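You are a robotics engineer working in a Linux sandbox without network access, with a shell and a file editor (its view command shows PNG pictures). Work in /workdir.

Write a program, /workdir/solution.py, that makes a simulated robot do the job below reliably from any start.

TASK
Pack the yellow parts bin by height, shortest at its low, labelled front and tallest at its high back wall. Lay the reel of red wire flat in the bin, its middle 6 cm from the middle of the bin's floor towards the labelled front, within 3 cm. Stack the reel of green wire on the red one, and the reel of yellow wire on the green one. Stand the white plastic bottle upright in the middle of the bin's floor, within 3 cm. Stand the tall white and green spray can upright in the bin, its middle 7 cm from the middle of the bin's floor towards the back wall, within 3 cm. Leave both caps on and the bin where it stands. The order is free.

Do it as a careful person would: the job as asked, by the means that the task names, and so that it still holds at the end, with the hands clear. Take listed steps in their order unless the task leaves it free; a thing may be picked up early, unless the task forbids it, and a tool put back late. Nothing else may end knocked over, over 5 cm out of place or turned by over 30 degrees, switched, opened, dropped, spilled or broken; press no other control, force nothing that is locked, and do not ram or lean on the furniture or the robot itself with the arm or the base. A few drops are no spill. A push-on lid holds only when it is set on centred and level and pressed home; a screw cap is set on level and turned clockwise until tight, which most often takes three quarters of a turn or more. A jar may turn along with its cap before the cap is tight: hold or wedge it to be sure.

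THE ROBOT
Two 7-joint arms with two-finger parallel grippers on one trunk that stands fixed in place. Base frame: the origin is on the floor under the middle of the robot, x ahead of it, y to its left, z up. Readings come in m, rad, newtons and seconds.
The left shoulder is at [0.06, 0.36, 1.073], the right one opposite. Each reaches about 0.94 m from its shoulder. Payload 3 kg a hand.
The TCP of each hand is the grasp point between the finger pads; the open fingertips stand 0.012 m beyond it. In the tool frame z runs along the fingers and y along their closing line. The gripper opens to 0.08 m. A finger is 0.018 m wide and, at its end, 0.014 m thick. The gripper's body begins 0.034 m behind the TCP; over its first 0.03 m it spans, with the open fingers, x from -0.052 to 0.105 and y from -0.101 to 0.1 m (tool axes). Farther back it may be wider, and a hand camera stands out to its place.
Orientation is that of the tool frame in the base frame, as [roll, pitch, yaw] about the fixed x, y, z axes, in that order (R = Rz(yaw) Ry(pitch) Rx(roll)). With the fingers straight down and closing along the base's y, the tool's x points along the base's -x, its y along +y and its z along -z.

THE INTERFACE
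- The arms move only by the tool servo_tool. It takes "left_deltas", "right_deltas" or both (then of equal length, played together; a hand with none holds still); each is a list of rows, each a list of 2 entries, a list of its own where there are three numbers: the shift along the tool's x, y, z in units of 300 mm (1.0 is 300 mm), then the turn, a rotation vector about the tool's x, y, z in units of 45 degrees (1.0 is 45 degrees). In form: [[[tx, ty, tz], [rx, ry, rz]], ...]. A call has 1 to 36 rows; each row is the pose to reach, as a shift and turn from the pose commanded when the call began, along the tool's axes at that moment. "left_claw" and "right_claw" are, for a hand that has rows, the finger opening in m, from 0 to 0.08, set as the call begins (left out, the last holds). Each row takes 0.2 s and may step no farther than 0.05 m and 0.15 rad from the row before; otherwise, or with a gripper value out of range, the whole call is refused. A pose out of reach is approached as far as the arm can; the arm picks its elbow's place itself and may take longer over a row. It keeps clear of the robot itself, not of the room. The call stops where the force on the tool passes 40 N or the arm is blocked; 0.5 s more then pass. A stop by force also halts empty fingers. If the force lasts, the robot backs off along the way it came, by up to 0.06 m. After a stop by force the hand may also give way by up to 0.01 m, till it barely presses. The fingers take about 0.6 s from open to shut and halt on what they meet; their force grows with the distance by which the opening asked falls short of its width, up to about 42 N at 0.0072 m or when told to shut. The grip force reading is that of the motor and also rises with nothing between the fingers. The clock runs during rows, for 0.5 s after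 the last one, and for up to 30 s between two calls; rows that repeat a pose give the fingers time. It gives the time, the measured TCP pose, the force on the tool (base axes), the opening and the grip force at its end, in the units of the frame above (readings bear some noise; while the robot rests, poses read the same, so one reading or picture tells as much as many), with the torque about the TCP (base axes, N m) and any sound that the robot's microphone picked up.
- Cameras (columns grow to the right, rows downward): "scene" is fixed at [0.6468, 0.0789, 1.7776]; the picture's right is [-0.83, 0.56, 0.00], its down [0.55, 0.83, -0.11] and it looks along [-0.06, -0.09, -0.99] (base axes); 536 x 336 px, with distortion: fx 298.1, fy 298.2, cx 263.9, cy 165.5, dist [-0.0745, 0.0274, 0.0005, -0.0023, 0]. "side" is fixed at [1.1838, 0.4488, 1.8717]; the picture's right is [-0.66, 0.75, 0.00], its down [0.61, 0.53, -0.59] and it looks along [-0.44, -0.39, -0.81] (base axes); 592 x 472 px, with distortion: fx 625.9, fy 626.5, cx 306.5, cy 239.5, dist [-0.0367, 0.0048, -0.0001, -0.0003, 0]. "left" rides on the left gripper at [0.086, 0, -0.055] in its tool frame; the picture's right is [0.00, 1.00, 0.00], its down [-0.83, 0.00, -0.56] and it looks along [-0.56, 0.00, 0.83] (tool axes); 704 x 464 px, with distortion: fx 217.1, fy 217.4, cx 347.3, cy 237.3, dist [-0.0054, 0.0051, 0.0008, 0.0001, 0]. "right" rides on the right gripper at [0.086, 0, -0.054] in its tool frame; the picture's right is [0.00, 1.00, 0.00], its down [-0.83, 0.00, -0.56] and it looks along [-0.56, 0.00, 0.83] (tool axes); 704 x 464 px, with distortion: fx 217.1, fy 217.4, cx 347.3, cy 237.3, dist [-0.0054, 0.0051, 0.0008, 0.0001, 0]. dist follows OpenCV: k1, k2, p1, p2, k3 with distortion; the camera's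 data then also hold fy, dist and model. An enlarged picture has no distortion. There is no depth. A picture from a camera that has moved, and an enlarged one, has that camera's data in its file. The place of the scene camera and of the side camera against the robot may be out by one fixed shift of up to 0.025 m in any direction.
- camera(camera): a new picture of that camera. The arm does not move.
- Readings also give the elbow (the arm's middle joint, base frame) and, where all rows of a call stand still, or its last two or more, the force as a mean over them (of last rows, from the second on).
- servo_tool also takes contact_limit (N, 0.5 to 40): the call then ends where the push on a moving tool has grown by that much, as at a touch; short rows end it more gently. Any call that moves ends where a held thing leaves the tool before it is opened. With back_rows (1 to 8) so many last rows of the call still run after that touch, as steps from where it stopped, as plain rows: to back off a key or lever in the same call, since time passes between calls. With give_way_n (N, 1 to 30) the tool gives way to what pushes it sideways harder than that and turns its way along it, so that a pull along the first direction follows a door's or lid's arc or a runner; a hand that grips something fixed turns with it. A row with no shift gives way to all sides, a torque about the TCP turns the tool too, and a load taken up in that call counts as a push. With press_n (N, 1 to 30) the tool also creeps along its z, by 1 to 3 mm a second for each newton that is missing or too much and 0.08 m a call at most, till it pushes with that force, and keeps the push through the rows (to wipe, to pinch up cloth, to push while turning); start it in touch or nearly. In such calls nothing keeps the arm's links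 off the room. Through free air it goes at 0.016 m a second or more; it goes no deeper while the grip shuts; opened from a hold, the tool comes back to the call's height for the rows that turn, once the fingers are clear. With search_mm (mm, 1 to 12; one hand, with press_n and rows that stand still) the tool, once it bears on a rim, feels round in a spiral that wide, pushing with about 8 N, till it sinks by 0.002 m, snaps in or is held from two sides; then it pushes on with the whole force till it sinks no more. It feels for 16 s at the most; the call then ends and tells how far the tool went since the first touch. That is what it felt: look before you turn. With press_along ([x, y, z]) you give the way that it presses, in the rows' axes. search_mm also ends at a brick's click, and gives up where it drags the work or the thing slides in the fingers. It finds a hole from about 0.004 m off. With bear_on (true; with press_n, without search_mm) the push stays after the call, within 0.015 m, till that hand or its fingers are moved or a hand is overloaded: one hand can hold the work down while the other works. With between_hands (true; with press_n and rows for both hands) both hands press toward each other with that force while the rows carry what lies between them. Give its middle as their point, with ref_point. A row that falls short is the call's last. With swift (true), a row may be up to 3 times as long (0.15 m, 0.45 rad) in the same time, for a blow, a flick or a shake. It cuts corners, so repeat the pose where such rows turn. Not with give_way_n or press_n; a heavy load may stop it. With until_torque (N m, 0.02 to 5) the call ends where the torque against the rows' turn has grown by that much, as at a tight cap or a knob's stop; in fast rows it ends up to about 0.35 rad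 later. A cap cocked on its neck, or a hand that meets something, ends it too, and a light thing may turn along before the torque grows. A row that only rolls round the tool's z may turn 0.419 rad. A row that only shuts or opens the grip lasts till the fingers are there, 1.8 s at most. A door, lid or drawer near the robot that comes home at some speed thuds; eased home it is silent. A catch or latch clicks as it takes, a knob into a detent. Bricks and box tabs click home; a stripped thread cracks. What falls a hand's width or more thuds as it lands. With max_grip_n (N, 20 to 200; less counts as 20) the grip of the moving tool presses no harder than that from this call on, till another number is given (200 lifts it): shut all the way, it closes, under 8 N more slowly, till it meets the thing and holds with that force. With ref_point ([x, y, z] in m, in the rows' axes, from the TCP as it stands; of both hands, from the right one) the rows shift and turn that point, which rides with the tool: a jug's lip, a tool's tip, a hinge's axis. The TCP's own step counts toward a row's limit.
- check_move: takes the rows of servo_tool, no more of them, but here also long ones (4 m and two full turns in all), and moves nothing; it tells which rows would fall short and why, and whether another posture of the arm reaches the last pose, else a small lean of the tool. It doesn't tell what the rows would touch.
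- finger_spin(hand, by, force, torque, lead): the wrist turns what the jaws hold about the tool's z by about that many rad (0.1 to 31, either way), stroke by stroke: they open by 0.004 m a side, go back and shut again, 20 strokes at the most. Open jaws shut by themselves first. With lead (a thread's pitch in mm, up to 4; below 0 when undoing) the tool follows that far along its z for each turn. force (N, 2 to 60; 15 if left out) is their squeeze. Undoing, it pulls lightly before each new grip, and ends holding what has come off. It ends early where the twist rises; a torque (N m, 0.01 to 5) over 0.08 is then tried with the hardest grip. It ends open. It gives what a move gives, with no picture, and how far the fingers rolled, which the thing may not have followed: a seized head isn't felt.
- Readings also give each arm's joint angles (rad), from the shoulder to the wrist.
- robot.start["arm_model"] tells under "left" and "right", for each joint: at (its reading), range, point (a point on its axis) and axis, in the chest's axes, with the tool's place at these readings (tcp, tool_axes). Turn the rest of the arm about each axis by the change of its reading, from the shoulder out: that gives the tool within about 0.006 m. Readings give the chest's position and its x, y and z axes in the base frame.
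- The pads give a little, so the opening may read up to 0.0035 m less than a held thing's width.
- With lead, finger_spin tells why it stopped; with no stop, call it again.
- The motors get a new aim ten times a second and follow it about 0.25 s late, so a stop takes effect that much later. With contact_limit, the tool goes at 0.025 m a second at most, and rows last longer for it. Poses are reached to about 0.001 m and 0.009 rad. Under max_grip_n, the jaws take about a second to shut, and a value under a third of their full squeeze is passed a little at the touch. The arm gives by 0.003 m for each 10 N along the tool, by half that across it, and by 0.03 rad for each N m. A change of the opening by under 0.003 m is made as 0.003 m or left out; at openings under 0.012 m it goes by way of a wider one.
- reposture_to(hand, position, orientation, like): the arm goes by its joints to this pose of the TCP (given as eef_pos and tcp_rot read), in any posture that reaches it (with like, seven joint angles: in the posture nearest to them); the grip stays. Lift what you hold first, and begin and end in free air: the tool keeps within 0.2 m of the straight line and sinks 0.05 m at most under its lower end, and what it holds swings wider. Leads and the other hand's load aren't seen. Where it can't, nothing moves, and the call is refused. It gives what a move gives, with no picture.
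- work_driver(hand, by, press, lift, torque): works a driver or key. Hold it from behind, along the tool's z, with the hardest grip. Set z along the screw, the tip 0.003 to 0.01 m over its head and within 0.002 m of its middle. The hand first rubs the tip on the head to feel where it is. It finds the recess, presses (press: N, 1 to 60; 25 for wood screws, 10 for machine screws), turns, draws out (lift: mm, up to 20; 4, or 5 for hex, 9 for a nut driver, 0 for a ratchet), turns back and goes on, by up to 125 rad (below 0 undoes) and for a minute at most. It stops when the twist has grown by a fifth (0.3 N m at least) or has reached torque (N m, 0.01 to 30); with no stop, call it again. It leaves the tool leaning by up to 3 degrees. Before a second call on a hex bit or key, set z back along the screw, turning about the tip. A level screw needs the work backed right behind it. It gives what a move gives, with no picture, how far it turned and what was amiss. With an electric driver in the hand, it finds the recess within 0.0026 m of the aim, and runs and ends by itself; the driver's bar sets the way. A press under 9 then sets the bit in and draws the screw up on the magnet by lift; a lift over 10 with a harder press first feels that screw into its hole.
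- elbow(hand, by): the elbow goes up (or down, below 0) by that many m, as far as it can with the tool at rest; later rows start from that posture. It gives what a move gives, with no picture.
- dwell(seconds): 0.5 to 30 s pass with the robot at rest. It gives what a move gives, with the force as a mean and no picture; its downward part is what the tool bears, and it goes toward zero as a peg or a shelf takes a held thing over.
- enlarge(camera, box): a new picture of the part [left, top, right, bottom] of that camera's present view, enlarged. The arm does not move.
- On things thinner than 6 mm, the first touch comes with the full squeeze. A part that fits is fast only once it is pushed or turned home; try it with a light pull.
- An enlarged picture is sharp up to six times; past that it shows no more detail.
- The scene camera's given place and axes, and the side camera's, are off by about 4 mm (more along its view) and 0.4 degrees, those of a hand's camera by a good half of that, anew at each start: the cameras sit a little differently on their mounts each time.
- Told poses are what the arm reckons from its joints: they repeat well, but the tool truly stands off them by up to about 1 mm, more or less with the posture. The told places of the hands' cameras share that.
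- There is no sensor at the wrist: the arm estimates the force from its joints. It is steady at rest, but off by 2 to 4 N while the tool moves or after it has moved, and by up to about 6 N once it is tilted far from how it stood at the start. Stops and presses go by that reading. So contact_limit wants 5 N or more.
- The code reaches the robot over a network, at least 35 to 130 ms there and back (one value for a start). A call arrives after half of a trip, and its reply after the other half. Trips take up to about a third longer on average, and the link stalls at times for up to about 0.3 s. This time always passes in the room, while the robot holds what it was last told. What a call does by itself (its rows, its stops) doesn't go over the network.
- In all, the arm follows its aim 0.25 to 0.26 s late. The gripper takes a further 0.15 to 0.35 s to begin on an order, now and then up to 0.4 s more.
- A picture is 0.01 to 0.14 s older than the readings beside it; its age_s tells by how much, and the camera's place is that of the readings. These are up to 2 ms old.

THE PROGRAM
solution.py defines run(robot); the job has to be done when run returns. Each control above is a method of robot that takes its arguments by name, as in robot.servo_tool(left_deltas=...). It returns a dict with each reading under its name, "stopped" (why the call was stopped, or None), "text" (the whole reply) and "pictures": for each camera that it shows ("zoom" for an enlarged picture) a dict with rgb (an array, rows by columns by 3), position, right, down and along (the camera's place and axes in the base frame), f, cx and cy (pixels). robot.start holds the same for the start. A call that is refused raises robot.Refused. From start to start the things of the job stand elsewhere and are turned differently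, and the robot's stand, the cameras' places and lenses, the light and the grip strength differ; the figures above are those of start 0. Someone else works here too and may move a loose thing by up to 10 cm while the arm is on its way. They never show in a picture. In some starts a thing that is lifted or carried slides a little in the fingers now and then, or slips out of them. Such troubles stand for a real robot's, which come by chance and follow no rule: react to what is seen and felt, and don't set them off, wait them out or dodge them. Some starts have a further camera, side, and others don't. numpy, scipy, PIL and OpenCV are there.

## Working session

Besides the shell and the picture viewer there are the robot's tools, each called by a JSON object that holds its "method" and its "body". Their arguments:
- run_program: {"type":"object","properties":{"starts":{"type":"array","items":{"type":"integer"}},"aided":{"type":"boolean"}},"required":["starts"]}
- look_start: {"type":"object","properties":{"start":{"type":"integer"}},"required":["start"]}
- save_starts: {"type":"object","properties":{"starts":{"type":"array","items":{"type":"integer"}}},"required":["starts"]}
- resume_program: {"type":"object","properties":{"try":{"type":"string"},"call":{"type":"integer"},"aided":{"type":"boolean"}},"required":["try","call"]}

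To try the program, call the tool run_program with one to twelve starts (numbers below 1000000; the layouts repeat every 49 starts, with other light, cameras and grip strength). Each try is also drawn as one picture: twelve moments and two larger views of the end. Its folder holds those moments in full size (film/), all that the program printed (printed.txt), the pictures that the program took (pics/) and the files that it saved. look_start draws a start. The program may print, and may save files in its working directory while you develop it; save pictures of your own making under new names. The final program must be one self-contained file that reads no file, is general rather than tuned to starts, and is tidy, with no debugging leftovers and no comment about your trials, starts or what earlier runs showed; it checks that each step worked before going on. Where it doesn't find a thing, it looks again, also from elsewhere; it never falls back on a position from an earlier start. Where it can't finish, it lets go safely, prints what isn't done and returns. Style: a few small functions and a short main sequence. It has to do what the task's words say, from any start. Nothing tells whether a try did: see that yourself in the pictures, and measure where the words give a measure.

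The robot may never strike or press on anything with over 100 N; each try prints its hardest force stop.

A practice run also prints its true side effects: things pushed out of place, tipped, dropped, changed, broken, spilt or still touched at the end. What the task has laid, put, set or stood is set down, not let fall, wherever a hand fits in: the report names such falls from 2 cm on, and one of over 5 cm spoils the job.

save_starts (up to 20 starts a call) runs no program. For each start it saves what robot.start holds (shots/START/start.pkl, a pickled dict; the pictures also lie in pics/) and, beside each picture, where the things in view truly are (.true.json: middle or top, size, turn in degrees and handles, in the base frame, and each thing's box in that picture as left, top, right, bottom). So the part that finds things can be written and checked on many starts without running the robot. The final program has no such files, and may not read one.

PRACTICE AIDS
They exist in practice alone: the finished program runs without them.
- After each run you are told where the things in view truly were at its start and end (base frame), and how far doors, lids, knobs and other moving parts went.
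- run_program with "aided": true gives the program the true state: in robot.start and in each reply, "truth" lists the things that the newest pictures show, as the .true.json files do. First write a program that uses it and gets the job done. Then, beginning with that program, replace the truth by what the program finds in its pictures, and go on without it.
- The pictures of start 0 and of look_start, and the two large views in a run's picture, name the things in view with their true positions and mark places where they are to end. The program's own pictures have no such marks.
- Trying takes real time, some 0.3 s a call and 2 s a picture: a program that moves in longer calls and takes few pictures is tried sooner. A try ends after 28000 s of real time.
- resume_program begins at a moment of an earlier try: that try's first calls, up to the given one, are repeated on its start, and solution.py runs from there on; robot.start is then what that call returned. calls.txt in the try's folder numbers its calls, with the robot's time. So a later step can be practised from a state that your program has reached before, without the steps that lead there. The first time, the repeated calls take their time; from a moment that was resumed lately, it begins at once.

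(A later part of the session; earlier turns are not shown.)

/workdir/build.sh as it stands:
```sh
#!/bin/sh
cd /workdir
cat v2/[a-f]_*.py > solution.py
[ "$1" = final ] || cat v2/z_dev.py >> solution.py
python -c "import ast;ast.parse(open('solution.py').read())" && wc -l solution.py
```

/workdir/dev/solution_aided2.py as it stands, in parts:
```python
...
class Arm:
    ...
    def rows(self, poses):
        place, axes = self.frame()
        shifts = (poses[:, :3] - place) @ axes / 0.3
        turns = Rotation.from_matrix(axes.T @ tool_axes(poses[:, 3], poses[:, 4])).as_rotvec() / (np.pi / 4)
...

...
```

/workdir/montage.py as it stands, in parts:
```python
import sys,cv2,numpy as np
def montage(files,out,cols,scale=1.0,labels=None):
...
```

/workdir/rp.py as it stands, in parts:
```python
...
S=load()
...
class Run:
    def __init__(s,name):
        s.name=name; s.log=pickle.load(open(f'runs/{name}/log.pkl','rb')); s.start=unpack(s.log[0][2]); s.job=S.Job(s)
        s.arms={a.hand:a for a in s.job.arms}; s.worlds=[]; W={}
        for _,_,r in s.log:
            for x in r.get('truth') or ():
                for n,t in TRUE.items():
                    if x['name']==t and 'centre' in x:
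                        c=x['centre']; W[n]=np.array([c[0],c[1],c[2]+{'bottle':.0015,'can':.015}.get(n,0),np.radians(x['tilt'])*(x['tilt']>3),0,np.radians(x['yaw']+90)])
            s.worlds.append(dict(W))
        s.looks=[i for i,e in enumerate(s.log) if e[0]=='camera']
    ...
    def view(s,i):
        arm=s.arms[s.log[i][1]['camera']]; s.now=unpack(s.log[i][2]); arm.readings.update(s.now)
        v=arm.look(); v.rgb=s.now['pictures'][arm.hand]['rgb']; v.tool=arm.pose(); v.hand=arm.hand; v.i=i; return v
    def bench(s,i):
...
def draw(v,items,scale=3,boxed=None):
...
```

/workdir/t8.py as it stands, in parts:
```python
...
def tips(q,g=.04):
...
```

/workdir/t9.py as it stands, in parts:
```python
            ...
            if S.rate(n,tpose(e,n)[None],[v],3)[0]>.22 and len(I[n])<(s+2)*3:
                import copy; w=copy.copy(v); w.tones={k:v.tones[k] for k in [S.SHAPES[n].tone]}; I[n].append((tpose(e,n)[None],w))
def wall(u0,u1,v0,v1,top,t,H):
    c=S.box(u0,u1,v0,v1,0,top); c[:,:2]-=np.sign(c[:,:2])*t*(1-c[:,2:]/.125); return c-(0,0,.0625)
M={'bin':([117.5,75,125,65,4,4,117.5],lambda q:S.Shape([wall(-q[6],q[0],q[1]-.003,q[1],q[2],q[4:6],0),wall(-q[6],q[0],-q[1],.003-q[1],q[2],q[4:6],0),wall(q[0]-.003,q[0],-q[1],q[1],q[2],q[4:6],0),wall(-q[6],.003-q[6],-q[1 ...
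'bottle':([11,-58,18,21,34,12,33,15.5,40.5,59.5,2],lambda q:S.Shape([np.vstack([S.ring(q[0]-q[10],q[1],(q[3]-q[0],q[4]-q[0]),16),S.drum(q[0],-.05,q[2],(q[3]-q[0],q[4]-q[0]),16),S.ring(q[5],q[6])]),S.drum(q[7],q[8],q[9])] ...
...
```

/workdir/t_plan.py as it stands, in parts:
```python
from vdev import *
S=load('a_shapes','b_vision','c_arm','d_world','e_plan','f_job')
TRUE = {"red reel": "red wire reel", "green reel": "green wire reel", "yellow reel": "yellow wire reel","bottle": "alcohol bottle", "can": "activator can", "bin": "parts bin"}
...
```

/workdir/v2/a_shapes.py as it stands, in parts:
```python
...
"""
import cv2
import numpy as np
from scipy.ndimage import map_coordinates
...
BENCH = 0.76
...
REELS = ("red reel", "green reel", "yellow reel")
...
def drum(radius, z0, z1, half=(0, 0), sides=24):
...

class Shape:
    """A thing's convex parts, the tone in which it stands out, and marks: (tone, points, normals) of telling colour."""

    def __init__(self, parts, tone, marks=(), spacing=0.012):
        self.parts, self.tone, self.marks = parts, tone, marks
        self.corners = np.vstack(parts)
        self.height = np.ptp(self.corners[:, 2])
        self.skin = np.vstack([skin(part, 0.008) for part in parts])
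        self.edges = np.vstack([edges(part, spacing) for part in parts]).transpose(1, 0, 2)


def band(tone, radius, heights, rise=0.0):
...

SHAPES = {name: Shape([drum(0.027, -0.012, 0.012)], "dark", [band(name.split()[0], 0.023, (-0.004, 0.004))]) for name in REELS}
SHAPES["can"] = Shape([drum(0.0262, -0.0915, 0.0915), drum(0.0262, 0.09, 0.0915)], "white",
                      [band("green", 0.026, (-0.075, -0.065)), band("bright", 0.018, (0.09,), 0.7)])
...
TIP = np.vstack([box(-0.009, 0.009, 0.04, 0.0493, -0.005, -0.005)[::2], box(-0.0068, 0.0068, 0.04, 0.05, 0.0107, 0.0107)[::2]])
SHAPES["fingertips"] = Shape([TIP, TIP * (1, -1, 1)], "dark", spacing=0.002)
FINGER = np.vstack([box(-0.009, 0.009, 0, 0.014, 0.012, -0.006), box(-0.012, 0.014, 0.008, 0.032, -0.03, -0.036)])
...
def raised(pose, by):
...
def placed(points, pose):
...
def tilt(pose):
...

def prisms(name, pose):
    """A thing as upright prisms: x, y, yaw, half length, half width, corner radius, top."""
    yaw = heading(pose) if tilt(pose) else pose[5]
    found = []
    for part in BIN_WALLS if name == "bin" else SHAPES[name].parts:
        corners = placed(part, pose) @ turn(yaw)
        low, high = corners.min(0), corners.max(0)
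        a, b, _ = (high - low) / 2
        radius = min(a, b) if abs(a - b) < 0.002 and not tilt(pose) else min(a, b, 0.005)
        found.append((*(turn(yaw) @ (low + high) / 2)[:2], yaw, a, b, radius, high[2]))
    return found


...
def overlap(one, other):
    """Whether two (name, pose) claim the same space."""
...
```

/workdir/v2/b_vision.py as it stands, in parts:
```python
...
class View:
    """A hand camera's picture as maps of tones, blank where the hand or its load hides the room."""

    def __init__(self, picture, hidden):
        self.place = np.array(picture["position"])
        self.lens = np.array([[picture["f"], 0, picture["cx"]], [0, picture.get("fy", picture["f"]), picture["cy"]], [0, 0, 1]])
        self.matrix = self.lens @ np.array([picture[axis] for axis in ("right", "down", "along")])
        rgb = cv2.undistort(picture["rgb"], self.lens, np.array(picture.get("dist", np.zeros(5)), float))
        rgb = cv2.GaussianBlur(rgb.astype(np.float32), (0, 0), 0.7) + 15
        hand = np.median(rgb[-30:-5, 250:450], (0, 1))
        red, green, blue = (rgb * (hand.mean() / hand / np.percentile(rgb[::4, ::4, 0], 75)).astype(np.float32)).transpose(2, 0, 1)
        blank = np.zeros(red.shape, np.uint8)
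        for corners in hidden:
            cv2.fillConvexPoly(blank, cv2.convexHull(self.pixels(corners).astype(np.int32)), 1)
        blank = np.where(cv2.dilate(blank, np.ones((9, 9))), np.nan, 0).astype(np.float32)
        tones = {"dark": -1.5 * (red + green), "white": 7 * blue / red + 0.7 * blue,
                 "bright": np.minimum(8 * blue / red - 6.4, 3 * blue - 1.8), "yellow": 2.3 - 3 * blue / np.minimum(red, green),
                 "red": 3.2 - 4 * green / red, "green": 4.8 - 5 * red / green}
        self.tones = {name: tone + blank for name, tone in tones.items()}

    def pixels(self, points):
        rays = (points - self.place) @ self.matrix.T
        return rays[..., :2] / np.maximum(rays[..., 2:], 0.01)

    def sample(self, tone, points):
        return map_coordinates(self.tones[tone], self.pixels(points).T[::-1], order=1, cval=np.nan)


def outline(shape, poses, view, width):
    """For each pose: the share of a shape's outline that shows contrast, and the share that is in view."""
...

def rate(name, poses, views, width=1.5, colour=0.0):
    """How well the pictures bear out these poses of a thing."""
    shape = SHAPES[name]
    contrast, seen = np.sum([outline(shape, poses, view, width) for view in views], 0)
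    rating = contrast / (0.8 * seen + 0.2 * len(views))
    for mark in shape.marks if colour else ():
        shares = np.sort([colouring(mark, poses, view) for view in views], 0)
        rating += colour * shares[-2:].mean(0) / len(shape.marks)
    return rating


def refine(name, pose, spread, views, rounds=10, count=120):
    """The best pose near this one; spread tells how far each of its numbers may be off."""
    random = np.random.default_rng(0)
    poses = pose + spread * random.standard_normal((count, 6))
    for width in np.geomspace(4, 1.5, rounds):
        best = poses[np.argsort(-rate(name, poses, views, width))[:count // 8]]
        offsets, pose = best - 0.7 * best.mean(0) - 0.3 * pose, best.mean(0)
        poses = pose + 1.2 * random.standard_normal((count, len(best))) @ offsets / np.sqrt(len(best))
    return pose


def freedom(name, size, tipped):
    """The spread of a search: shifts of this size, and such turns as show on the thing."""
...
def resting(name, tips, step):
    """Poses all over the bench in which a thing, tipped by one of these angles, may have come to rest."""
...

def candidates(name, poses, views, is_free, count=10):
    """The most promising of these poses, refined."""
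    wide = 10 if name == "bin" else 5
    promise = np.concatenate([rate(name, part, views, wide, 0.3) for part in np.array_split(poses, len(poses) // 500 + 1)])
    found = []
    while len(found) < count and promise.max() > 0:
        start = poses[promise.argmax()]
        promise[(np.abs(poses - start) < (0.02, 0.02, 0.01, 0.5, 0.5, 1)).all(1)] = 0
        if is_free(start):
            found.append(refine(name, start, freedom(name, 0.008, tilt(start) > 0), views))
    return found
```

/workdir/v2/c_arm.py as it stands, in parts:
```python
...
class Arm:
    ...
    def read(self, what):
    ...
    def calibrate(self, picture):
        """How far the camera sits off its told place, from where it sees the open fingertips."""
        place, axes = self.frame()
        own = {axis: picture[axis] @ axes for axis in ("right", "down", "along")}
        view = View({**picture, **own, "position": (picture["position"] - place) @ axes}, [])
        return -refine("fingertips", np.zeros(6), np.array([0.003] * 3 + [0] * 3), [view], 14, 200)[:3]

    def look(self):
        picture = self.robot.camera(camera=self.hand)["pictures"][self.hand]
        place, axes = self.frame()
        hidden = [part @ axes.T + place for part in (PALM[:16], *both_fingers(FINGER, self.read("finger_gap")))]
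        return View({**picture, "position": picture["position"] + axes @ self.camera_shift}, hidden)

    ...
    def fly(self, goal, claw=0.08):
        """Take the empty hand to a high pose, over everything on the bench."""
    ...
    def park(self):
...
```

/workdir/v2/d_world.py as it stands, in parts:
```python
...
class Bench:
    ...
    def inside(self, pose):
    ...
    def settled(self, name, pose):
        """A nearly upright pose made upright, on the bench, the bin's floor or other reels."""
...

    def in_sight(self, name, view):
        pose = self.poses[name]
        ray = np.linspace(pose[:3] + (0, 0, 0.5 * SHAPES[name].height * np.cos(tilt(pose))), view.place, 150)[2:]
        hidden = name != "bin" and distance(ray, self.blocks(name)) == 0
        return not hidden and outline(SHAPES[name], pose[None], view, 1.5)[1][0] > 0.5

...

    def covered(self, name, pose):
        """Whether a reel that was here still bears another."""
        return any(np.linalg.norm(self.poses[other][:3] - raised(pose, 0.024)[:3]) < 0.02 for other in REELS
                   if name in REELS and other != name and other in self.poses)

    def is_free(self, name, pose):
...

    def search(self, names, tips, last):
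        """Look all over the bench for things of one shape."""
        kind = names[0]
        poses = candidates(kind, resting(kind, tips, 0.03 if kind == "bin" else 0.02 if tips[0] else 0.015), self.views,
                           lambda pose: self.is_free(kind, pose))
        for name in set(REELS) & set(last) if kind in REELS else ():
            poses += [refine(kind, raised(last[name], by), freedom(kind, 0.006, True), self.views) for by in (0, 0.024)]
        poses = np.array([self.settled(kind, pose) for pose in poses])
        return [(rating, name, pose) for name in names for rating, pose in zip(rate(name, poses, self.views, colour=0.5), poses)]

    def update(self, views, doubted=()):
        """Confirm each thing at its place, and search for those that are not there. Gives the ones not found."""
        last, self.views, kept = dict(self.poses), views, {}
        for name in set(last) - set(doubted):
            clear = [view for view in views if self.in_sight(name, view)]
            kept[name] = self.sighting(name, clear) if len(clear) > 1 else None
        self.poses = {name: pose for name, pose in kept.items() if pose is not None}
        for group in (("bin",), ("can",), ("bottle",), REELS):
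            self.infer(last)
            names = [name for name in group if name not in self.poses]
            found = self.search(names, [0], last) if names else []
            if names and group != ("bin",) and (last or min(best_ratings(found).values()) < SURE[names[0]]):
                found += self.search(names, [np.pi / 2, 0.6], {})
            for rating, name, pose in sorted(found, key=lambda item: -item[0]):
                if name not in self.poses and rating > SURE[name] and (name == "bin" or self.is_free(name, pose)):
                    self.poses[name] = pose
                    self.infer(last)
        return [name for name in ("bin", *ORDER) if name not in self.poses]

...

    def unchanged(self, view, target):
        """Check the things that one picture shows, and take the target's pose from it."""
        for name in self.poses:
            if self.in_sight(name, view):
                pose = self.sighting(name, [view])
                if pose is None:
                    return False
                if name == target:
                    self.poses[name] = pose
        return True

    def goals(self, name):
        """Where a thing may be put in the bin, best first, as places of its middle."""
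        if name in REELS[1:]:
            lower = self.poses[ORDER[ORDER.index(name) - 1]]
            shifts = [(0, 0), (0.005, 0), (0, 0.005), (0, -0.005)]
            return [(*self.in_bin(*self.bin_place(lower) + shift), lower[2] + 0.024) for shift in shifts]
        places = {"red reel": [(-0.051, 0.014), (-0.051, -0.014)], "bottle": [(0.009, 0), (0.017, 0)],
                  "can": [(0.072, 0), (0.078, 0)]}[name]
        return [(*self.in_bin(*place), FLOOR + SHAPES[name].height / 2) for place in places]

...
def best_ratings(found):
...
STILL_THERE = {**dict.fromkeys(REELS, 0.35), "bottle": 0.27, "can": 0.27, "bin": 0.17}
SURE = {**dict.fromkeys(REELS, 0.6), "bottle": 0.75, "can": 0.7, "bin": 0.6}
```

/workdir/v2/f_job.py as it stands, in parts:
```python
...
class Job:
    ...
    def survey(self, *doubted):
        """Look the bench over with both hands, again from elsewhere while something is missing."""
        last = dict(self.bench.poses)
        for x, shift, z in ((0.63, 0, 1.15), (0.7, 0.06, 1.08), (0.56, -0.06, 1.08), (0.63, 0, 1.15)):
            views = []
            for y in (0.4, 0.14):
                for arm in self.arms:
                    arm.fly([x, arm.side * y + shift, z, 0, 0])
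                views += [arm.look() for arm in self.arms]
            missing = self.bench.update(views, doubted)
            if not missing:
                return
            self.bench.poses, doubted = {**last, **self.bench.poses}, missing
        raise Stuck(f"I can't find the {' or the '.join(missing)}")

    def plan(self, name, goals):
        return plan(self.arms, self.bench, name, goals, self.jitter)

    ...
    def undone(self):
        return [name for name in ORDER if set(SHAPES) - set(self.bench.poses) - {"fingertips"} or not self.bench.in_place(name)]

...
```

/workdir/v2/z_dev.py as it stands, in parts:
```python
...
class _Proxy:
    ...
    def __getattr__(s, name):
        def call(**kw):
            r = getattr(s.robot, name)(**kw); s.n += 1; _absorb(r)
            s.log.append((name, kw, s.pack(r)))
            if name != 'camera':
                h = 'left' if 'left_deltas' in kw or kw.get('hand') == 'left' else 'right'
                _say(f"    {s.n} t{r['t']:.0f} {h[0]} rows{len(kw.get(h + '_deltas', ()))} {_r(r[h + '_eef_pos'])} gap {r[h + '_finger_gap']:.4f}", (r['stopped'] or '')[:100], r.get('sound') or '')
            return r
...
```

View /workdir/pics/m.png

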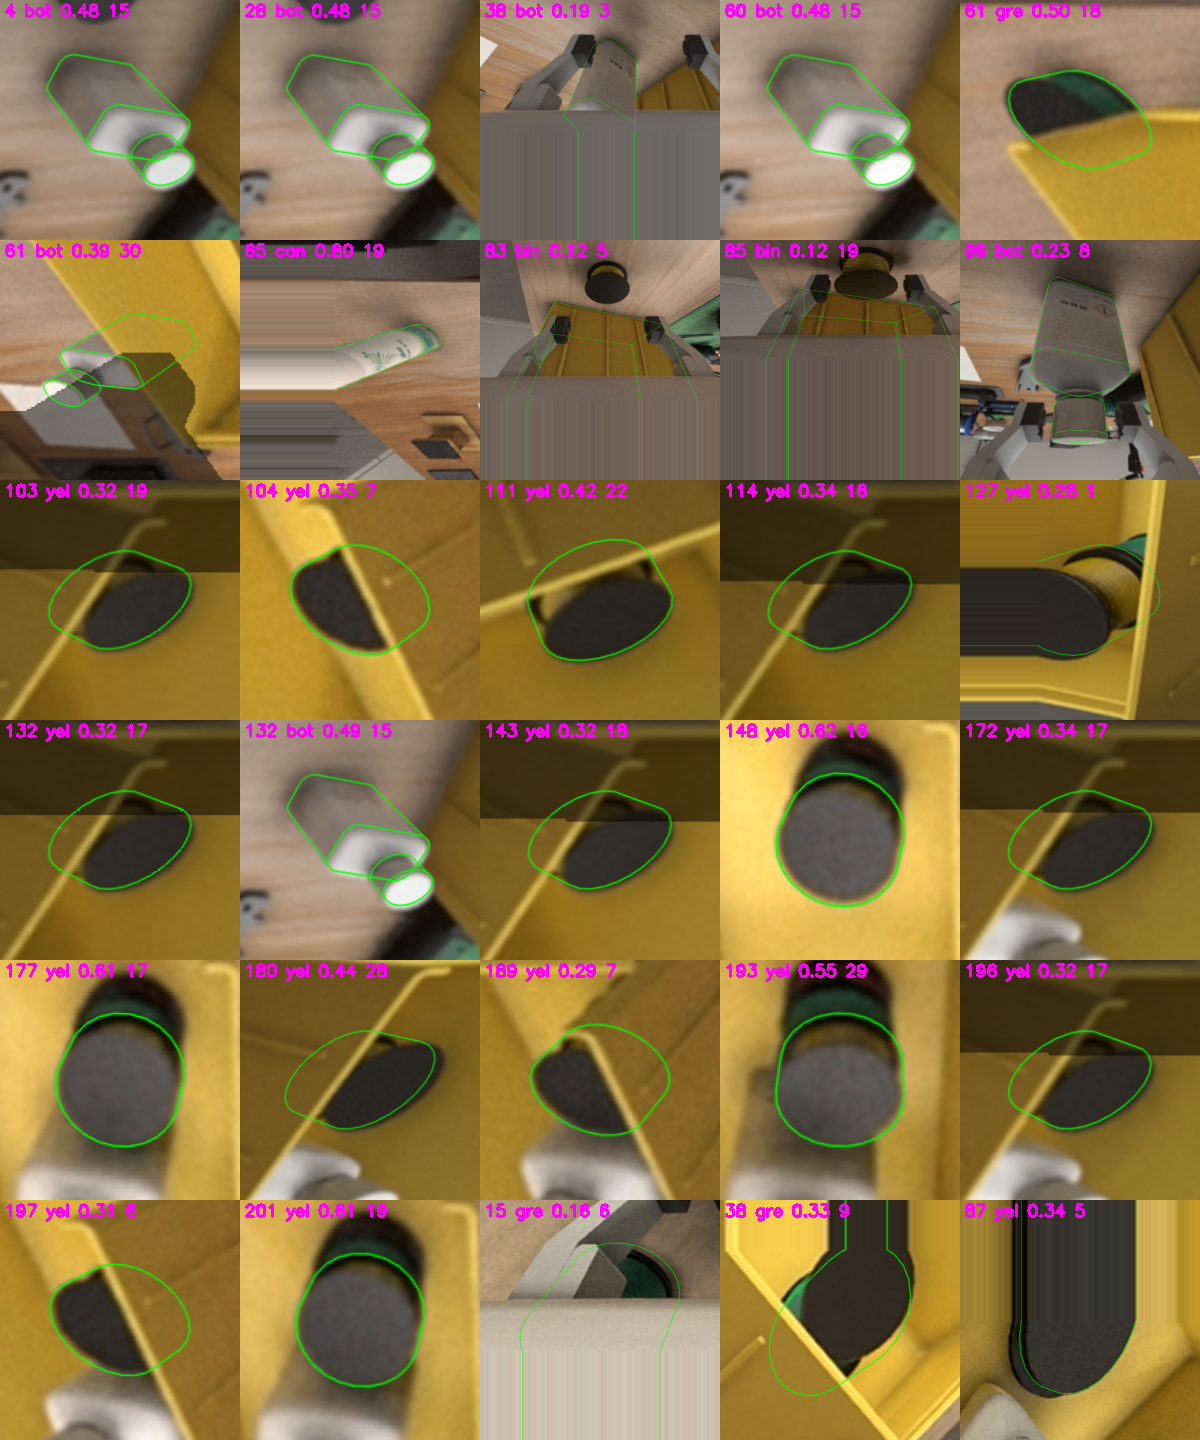

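View /workdir/pics/m2.png

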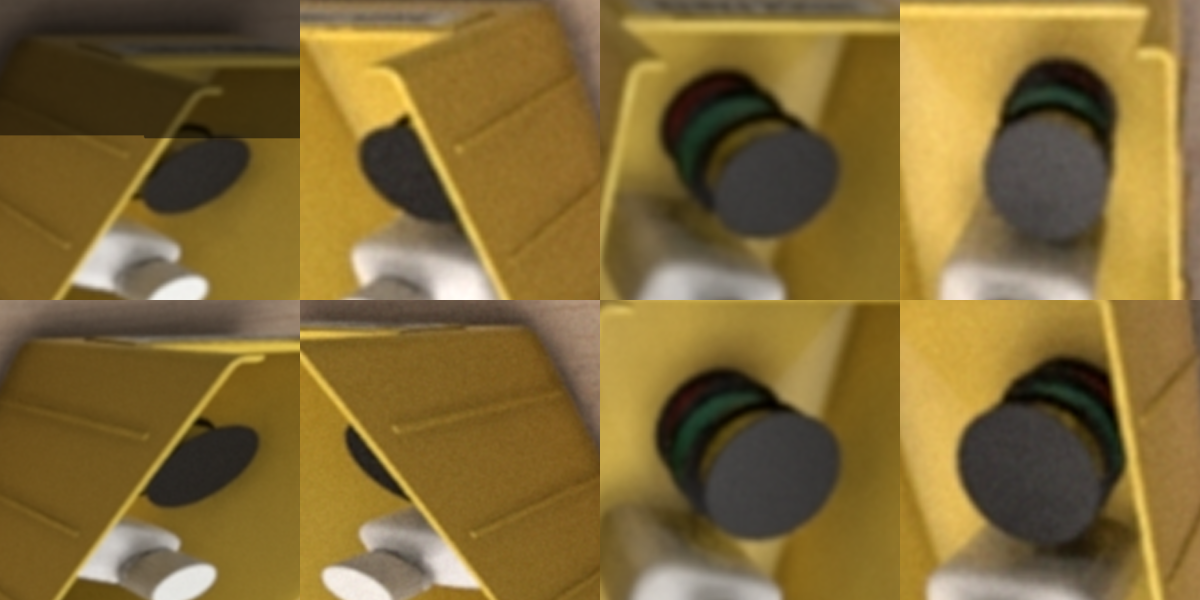

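```bash
cd /workdir && python - <<'EOF'
def sub(p,*pairs):
    s=open(p).read()
    for a,b in pairs:
        assert s.count(a)==1,(p,a,s.count(a))
        s=s.replace(a,b)
    open(p,'w').write(s)
open('ed.py','w').write('''def sub(p,*pairs):
    p='v2/'+p+'.py'; s=open(p).read()
    for a,b in pairs:
        assert s.count(a)==1,(p,a,s.count(a))
        s=s.replace(a,b)
    open(p,'w').write(s)
def between(p,a,b,new):
    p='v2/'+p+'.py'; s=open(p).read(); i=s.index(a); j=s.index(b,i) if b else len(s)
    open(p,'w').write(s[:i]+new+s[j:])
''')
from ed import *
sub('a_shapes',('import cv2\n','import copy\n\nimport cv2\n'),
('''class Shape:
    """A thing's convex parts, the tone in which it stands out, and marks: (tone, points, normals) of telling colour."""

    def __init__(self, parts, tone, marks=(), spacing=0.012):''','''class Shape:
    """A thing's convex parts, the tone in which it stands out, and marks: (tone, points, normals) of telling colour."""

    def __init__(self, parts, tone, marks=(), spacing=0.012):'''),
('''SHAPES = {name: Shape([drum(0.027, -0.012, 0.012)], "dark", [band(name.split()[0], 0.023, (-0.004, 0.004))]) for name in REELS}
''','''PILES = {name: [Shape([drum(0.027, -0.012 - 0.024 * below, 0.012)], "dark", [band(name.split()[0], 0.023, (-0.004, 0.004))])
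                for below in range(3)] for name in REELS}
SHAPES = {name: PILES[name][0] for name in REELS}
'''),
('SHAPES["fingertips"] = Shape','FINGERTIPS = Shape'),
('''def prisms(name, pose):''','''def shape_at(name, pose):
    """What shows of a thing; a reel makes one outline with those that it lies on."""
    return PILES[name][min(int((pose[2] - BENCH) / 0.024), 2)] if name in REELS and not tilt(pose) else SHAPES[name]


def in_front(corners, point, eye):
    """Whether a convex body is on the eye's side of a point."""
    planes = ConvexHull(corners).equations
    return planes[(planes @ (*point, 1)).argmax()] @ (*eye, 1) < 0


def prisms(name, pose):'''))
sub('b_vision',('''    """A hand camera's picture as maps of tones, blank where the hand or its load hides the room."""

    def __init__(self, picture, hidden):''','''    """A hand camera's picture as maps of tones."""

    def __init__(self, picture):'''),
('''        blank = np.zeros(red.shape, np.uint8)
        for corners in hidden:
            cv2.fillConvexPoly(blank, cv2.convexHull(self.pixels(corners).astype(np.int32)), 1)
        blank = np.where(cv2.dilate(blank, np.ones((9, 9))), np.nan, 0).astype(np.float32)
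        tones = {"dark": -1.5 * (red + green), "white": 7 * blue / red + 0.7 * blue,
                 "bright": np.minimum(8 * blue / red - 6.4, 3 * blue - 1.8), "yellow": 2.3 - 3 * blue / np.minimum(red, green),
                 "red": 3.2 - 4 * green / red, "green": 4.8 - 5 * red / green}
        self.tones = {name: tone + blank for name, tone in tones.items()}
''','''        self.tones = {"dark": -1.5 * (red + green), "white": 7 * blue / red + 0.7 * blue,
                      "bright": np.minimum(8 * blue / red - 6.4, 3 * blue - 1.8),
                      "yellow": 2.3 - 3 * blue / np.minimum(red, green), "red": 3.2 - 4 * green / red, "green": 4.8 - 5 * red / green}

    def without(self, bodies):
        """This view, blank where these convex bodies show."""
        blank, view = np.zeros(self.tones["dark"].shape, np.uint8), copy.copy(self)
        for corners in bodies:
            cv2.fillConvexPoly(blank, cv2.convexHull(self.pixels(corners).astype(np.int32)), 1)
        blank = np.where(cv2.dilate(blank, np.ones((9, 9))), np.nan, 0).astype(np.float32)
        view.tones = {name: tone + blank for name, tone in self.tones.items()}
        return view
'''),
('''def rate(name, poses, views, width=1.5, colour=0.0):
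    """How well the pictures bear out these poses of a thing."""
    shape = SHAPES[name]
''','''def rate(shape, poses, views, width=1.5, colour=0.0):
    """How well the pictures bear out these poses of a shape."""
'''),
('''def refine(name, pose, spread, views, rounds=10, count=120):
    """The best pose near this one; spread tells how far each of its numbers may be off."""
    random = np.random.default_rng(0)
    poses = pose + spread * random.standard_normal((count, 6))
    for width in np.geomspace(4, 1.5, rounds):
        best = poses[np.argsort(-rate(name, poses, views, width))[:count // 8]]
''','''def refine(shape, start, spread, views, pull=0.0, rounds=10, count=120):
    """The best pose near start; spread tells how far each of its numbers may be off, and pull what that costs."""
    random = np.random.default_rng(0)
    pose, poses = start, start + spread * random.standard_normal((count, 6))
    for width in np.geomspace(4, 1.5, rounds):
        cost = pull * (((poses - start) / (spread + 1e-6)) ** 2).sum(1) - rate(shape, poses, views, width)
        best = poses[np.argsort(cost)[:count // 8]]
'''),
('rate(name, part, views, wide, 0.3)','rate(SHAPES[name], part, views, wide, 0.3)'))
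between('b_vision','def candidates',None,'''def candidates(name, poses, views):
    """These poses from the most promising on, without near repeats."""
    wide = 10 if name == "bin" else 5
    promise = np.concatenate([rate(SHAPES[name], part, views, wide, 0.3) for part in np.array_split(poses, len(poses) // 500 + 1)])
    while promise.max() > 0:
        best = poses[promise.argmax()]
        promise[(np.abs(poses - best) < (0.02, 0.02, 0.01, 0.5, 0.5, 1)).all(1)] = 0
        yield best
''')
sub('c_arm',('''"position": (picture["position"] - place) @ axes}, [])
        return -refine("fingertips", np.zeros(6), np.array([0.003] * 3 + [0] * 3), [view], 14, 200)[:3]''','''"position": (picture["position"] - place) @ axes})
        return -refine(FINGERTIPS, np.zeros(6), np.repeat([0.003, 0], 3), [view], rounds=14, count=200)[:3]'''),
('axes @ self.camera_shift}, hidden)','axes @ self.camera_shift}).without(hidden)'))
between('d_world','    def in_sight','    def covered','''    def showing(self, name, pose, views, share=0.45):
        """The views that show that much of a thing at this pose, blank where other things hide it."""
        parts = [placed(part, there) for other, there in self.poses.items() if name != other and name != "bin"
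                 for part in SHAPES[other].parts]
        views = [view.without([part for part in parts if in_front(part, pose[:3], view.place)]) for view in views]
        return [view for view in views if outline(shape_at(name, pose), pose[None], view, 1.5)[1][0] > share]

    def sighting(self, name, views):
        """A thing's pose as these views have it, if it is still about where it was."""
        old = self.poses[name]
        shape, spread = shape_at(name, old), freedom(name, 0.005, tilt(old) > 0)
        spread[2] = 0.005 * (len(views) > 1 and name != "bin")
        pose = refine(shape, old, spread, views, 0.005)
        near = np.linalg.norm(pose[:2] - old[:2]) < 0.015 and abs(pose[2] - old[2]) < 0.011
        return self.settled(name, pose) if near and rate(shape, pose[None], views)[0] > STILL_THERE[name] else None

''')
between('d_world','    def search','        for group in','''    def search(self, names, tips, last):
        """Look all over the bench for things of one shape: (rating, name, pose) of what might be them."""
        kind, found = names[0], []
        poses = resting(kind, tips, 0.03 if kind == "bin" else 0.02 if tips[0] else 0.015)
        starts = list(islice((pose for pose in candidates(kind, poses, self.views) if self.is_free(kind, pose)), 10))
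        for name in set(REELS) & set(last) if kind in REELS else ():
            starts += [raised(last[name], by) for by in (0, 0.024)]
        for start in starts:
            views = self.showing(kind, start, self.views)
            if len(views) > 1:
                pose = self.settled(kind, refine(shape_at(kind, start), start, freedom(kind, 0.008, tilt(start) > 0), views))
                found += [(rate(shape_at(name, pose), pose[None], views, colour=0.5)[0], name, pose) for name in names]
        return found

    def confirmed(self, name):
        """A thing's pose if the survey shows it where it was; the finer pose from earlier is kept where the two agree."""
        old = self.poses[name]
        views = self.showing(name, old, self.views)
        pose = self.sighting(name, views) if len(views) > 1 else None
        return old if pose is not None and np.abs(pose - old)[:3].max() < 0.008 and not tilt(pose) + tilt(old) else pose

    def update(self, views, doubted=()):
        """Confirm each thing at its place, and search for those that are not there. Gives the ones not found."""
        last, self.views = self.poses, views
        self.poses = {name: pose for name, pose in last.items() if name not in doubted}
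        kept = {name: self.confirmed(name) for name in self.poses}
        self.poses = {name: pose for name, pose in kept.items() if pose is not None}
''')
sub('d_world',('min(best_ratings(found).values()) < SURE[names[0]])','min(best_ratings(found).values(), default=0) < SURE[names[0]])'))
between('d_world','    def unchanged','    def goals','''    def unchanged(self, view, target):
        """Check the target and the loose things that one picture shows well, and take the target's pose from it."""
        for name, old in self.poses.items():
            loose = not self.inside(old) and np.linalg.norm(old[:3] - view.place) > 0.15
            views = self.showing(name, old, [view], 0.4 if name == target else 0.8) if name == target or loose else []
            pose = self.sighting(name, views) if views else old
            if pose is None:
                return False
            if name == target:
                self.poses[name] = pose
        return True

''')
sub('a_shapes',('import copy\n','import copy\nfrom itertools import islice\n'))
sub('f_job',(' - {"fingertips"}',''),
('''                views += [arm.look() for arm in self.arms]
''','''                views += [arm.look() for arm in self.arms]
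            if "bin" in last:
                views.append(self.look_into_bin(last["bin"], z))
'''),
('''    def plan(self, name, goals):''','''    def look_into_bin(self, pose, height):
        arm, other = sorted(self.arms, key=lambda arm: -arm.side * pose[1])
        other.park()
        arm.fly([pose[0] - 0.03, pose[1], height, 0, 0])
        return arm.look()

    def plan(self, name, goals):'''))
EOF
cat > t14.py <<'EOF'
# presence / absence statistics of single looks
from rp import *
rng=np.random.default_rng(0); rows=[]; ims=[]; labs=[]
for name in sys.argv[1:]:
    R=Run(name)
    for i in R.looks:
        v=R.view(i); b=R.bench(i)
        if v.tool[2]>1.07 : continue
        target=min(S.ORDER,key=lambda n:np.linalg.norm(b.poses[n][:2]-v.tool[:2])-.2*b.poses[n][2])
        for n in S.ORDER:
            t=b.poses[n].copy()
            if t[3]: continue
            if n!=target and (b.inside(t) or np.linalg.norm(t[:3]-v.place)<.15): continue
            for moved in (0,1):
                a=rng.uniform(0,6.3); d=rng.uniform(.025,.1) if moved else abs(rng.normal(0,.003))
                old=t+(d*np.cos(a),d*np.sin(a),0,0,0,0); b.poses[n]=old
                if moved and not all(not S.overlap((n,old),x) for x in b.poses.items() if x[0] not in(n,'bin')): continue
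                vs=b.showing(n,old,[v],.4 if n==target else .8)
                if not vs: continue
                sh=S.shape_at(n,old); p=S.refine(sh,old,S.freedom(n,.005,False),vs,.005); r=S.rate(sh,p[None],vs)[0]; sl=np.linalg.norm(p[:2]-old[:2])
                rows.append((n.split()[-1],n==target,moved,r,sl,np.linalg.norm(p[:2]-t[:2])))
                ok=sl<.015 and r>S.STILL_THERE[n]
                if ok==bool(moved): ims.append(draw(vs[0],[(n,p,(0,0,255) if moved else (0,255,0))],3,200)); labs.append(f'{i} {n[:3]} {r:.2f} {sl*1000:.0f}')
            b.poses[n]=t
for k in('reel','bottle','can'):
    for tg in(True,False):
        for m in(0,1):
            a=np.array([r[3:] for r in rows if r[:3]==(k,tg,m)])
            if len(a): print(k,'target' if tg else 'other','moved' if m else 'there',len(a),'rating',np.percentile(a[:,0],[0,5,50,95,100]).round(2),'slide',(1000*np.percentile(a[:,1],[50,95,100])).round(),'err',(1000*np.percentile(a[:,2],[50,95,100])).round())
print(len(ims))
if ims: montage(ims[:30],'pics/m.png',6,1,labs)
EOF
python t14.py 009_start1 009_start29
cat > t15.py <<'EOF'
# surveys again, from the true state before
from rp import *
for name in sys.argv[1:]:
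    R=Run(name); hi=[i for i in R.looks if R.log[i][2][R.log[i][1]['camera']+'_eef_pos'][2]>1.07 and abs(R.log[i][2][R.log[i][1]['camera']+'_finger_gap']-.08)<.002]
    groups=[]
    for i in hi:
        if groups and i-groups[-1][-1]<=4 and len(groups[-1])<(4 if name<'010' or len(groups)==1 else 5): groups[-1].append(i)
        else: groups.append([i])
    for g in groups[1:]:
        b=R.bench(g[-1]); w=dict(b.poses); b.views=[R.view(i) for i in g]; o=[]
        for n in w:
            vs=b.showing(n,w[n],b.views)
            if not vs: o.append(f'{n[:3]} -'); continue
            sh=S.shape_at(n,w[n]); sp=S.freedom(n,.005,False); sp[2]=.005*(n!='bin'); p=S.refine(sh,w[n],sp,vs,.005)
            o.append(f'{n[:3]} {len(vs)} {S.rate(sh,p[None],vs)[0]:.2f} {(1000*(p-w[n])[:3]).round().astype(int).tolist()}'.replace(', ',','))
        print(name[4:],g[0],' | '.join(sorted(o)))
EOF
python t15.py 009_start1 009_start29
```

```text
reel target there 46 rating [0.44 0.52 0.77 0.92 0.92] slide [3. 7. 9.] err [2. 6. 6.]
reel target moved 39 rating [-0.03 -0.01  0.07  0.77  0.83] slide [10. 32. 32.] err [ 66.  98. 102.]
reel other there 28 rating [0.41 0.44 0.75 0.91 0.92] slide [4. 8. 9.] err [3. 6. 7.]
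reel other moved 21 rating [-0.05 -0.02  0.07  0.76  0.86] slide [16. 30. 34.] err [ 62.  94. 102.]
bottle other there 44 rating [0.29 0.46 0.55 0.63 0.65] slide [ 5.  9. 11.] err [ 4.  8. 11.]
bottle other moved 40 rating [-0.03  0.02  0.17  0.43  0.48] slide [ 9. 22. 32.] err [ 58.  97. 102.]
can target there 24 rating [0.4  0.52 0.75 0.83 0.89] slide [ 5.  8. 10.] err [3. 8. 8.]
can target moved 22 rating [0.01 0.02 0.13 0.54 0.84] slide [15. 26. 26.] err [ 51.  95. 103.]
can other there 11 rating [0.4  0.41 0.74 0.94 0.94] slide [ 4.  8. 11.] err [ 3.  9. 12.]
can other moved 12 rating [0.01 0.02 0.07 0.84 0.93] slide [10. 28. 29.] err [ 55.  97. 106.]
4Traceback (most recent call last):
  File "/workdir/t15.py", line 4, in <module>
    R=Run(name); hi=[i for i in R.looks if R.log[i][2][R.log[i][1]['camera']+'_eef_pos'][2]>1.07 and abs(R.log[i][2][R.log[i][1]['camera']+'_finger_gap']-.08)<.002]
                                           ~~~~~~~~~~~^^^^^^^^^^^^^^^^^^^^^^^^^^^^^^^^^^
KeyError: 'right_eef_pos'
```

```bash
cd /workdir && python - <<'EOF'
s=open('rp.py').read()
s=s.replace("s.worlds=[]; W={}","s.worlds=[]; W={}; s.states=[]; st={}").replace("            s.worlds.append(dict(W))","            s.worlds.append(dict(W)); st={**st,**r}; s.states.append(st)").replace("arm.readings.update(s.now)","arm.readings.update(s.states[i])")
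open('rp.py','w').write(s)
s=open('t15.py').read().replace("R.log[i][2][","R.states[i][")
open('t15.py','w').write(s)
EOF
python t14.py 009_start1 009_start29; python t15.py 009_start1 009_start29
```

```text
reel target there 31 rating [0.45 0.59 0.72 0.85 0.87] slide [3. 6. 7.] err [1. 4. 4.]
reel target moved 30 rating [-0.03 -0.01  0.03  0.24  0.7 ] slide [ 8. 21. 26.] err [ 67. 100. 101.]
reel other there 6 rating [0.74 0.74 0.78 0.87 0.9 ] slide [3. 5. 5.] err [2. 3. 3.]
reel other moved 6 rating [-0.02 -0.01  0.    0.07  0.09] slide [ 7. 16. 16.] err [61. 91. 94.]
bottle target there 16 rating [0.18 0.28 0.53 0.62 0.71] slide [ 3.  8. 11.] err [2. 5. 6.]
bottle target moved 14 rating [0.03 0.03 0.09 0.2  0.22] slide [ 9. 16. 18.] err [ 54.  93. 107.]
bottle other there 7 rating [0.47 0.48 0.49 0.59 0.61] slide [4. 7. 7.] err [3. 4. 4.]
bottle other moved 7 rating [0.01 0.03 0.23 0.25 0.25] slide [ 8. 13. 13.] err [39. 84. 85.]
can target there 7 rating [0.25 0.28 0.46 0.63 0.63] slide [1. 4. 5.] err [2. 4. 5.]
can target moved 6 rating [0.04 0.05 0.1  0.32 0.35] slide [ 8. 18. 18.] err [58. 83. 85.]
can other there 4 rating [0.61 0.62 0.75 0.87 0.89] slide [2. 4. 5.] err [3. 3. 3.]
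can other moved 5 rating [0.04 0.05 0.11 0.24 0.27] slide [ 7. 12. 12.] err [74. 88. 91.]
2
start1 28 bin 4 0.32 [3,1,0] | bot 4 0.52 [-1,1,3] | can 3 0.80 [1,0,4] | gre 3 0.80 [0,-1,0] | red 2 0.93 [-1,1,2] | yel 2 0.85 [-3,0,-1]
start1 42 bin 4 0.32 [5,0,0] | bot 4 0.52 [-1,0,3] | can 3 0.78 [2,-1,2] | gre 4 0.83 [0,0,-1] | red 2 0.93 [-1,0,1] | yel 2 0.84 [-3,0,-2]
start1 60 bin 4 0.32 [4,1,0] | bot 4 0.53 [-1,1,3] | can 3 0.79 [1,0,4] | gre 3 0.81 [-1,0,0] | red 2 0.94 [0,0,0] | yel 2 0.83 [-3,0,-2]
start1 103 bin 4 0.33 [4,1,0] | bot 4 0.52 [0,0,2] | can 3 0.80 [1,0,4] | gre - | red - | yel 2 0.89 [-1,-1,1]
start1 114 bin 4 0.33 [4,1,0] | bot 4 0.53 [-1,1,3] | can 3 0.79 [2,0,2] | gre - | red - | yel 2 0.89 [-1,-1,1]
start1 132 bin 4 0.33 [4,1,0] | bot 4 0.53 [0,1,2] | can 3 0.79 [1,0,4] | gre - | red - | yel 2 0.89 [-1,-1,1]
start1 143 bin 4 0.33 [3,1,0] | bot 4 0.53 [0,1,2] | can 3 0.80 [1,0,4] | gre - | red - | yel 2 0.88 [-1,-1,0]
start1 172 bin 4 0.34 [5,1,0] | bot 4 0.66 [1,1,6] | can 3 0.80 [1,0,4] | gre - | red - | yel 2 0.70 [0,-1,2]
start1 180 bin 4 0.35 [1,-1,0] | bot 4 0.65 [2,0,0] | can 2 0.77 [1,0,2] | gre - | red - | yel 2 0.64 [-1,-3,1]
start1 188 bin 4 0.33 [2,0,0] | bot 3 0.67 [-3,1,1] | can 3 0.64 [1,0,4] | gre - | red - | yel 2 0.56 [2,-3,4]
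start1 196 bin 4 0.34 [5,0,0] | bot 4 0.64 [2,-1,5] | can 3 0.79 [2,0,3] | gre - | red - | yel 2 0.70 [-1,-1,1]
start29 41 bin 4 0.41 [-1,0,0] | bot 4 0.51 [2,-1,2] | can 3 0.77 [-1,0,3] | gre 3 0.81 [-4,1,2] | red - | yel 3 0.75 [-5,0,0]
start29 90 bin 4 0.38 [-1,0,0] | bot 4 0.68 [-1,-1,7] | can 4 0.81 [0,-1,1] | gre - | red - | yel 3 0.71 [-2,0,2]
start29 98 bin 4 0.36 [-1,0,0] | bot 4 0.64 [0,-1,6] | can 4 0.82 [0,-1,3] | gre - | red - | yel 3 0.72 [-1,0,2]
```

```bash
cd /workdir && python - <<'EOF'
from ed import *
sub('d_world',('(len(views) > 1 and name != "bin")','(len(views) > 1 and name in REELS)'))
EOF
cat > tr.sh <<'EOF'
#!/bin/bash
# events of a batch of runs
for d in "$@"; do echo "== $d $(tail -1 $d/printed.txt 2>/dev/null| cut -c1-80)"
grep -E 'False|left the tool|thud|Error|missing \[.[a-z]|tilt|blocked|force on the tool passed' $d/trace.txt | grep -v '^DONE.*True' | cut -c1-150 | head -${N:-14}; done
EOF
chmod +x tr.sh; ./build.sh
```

```text
906 solution.py
```

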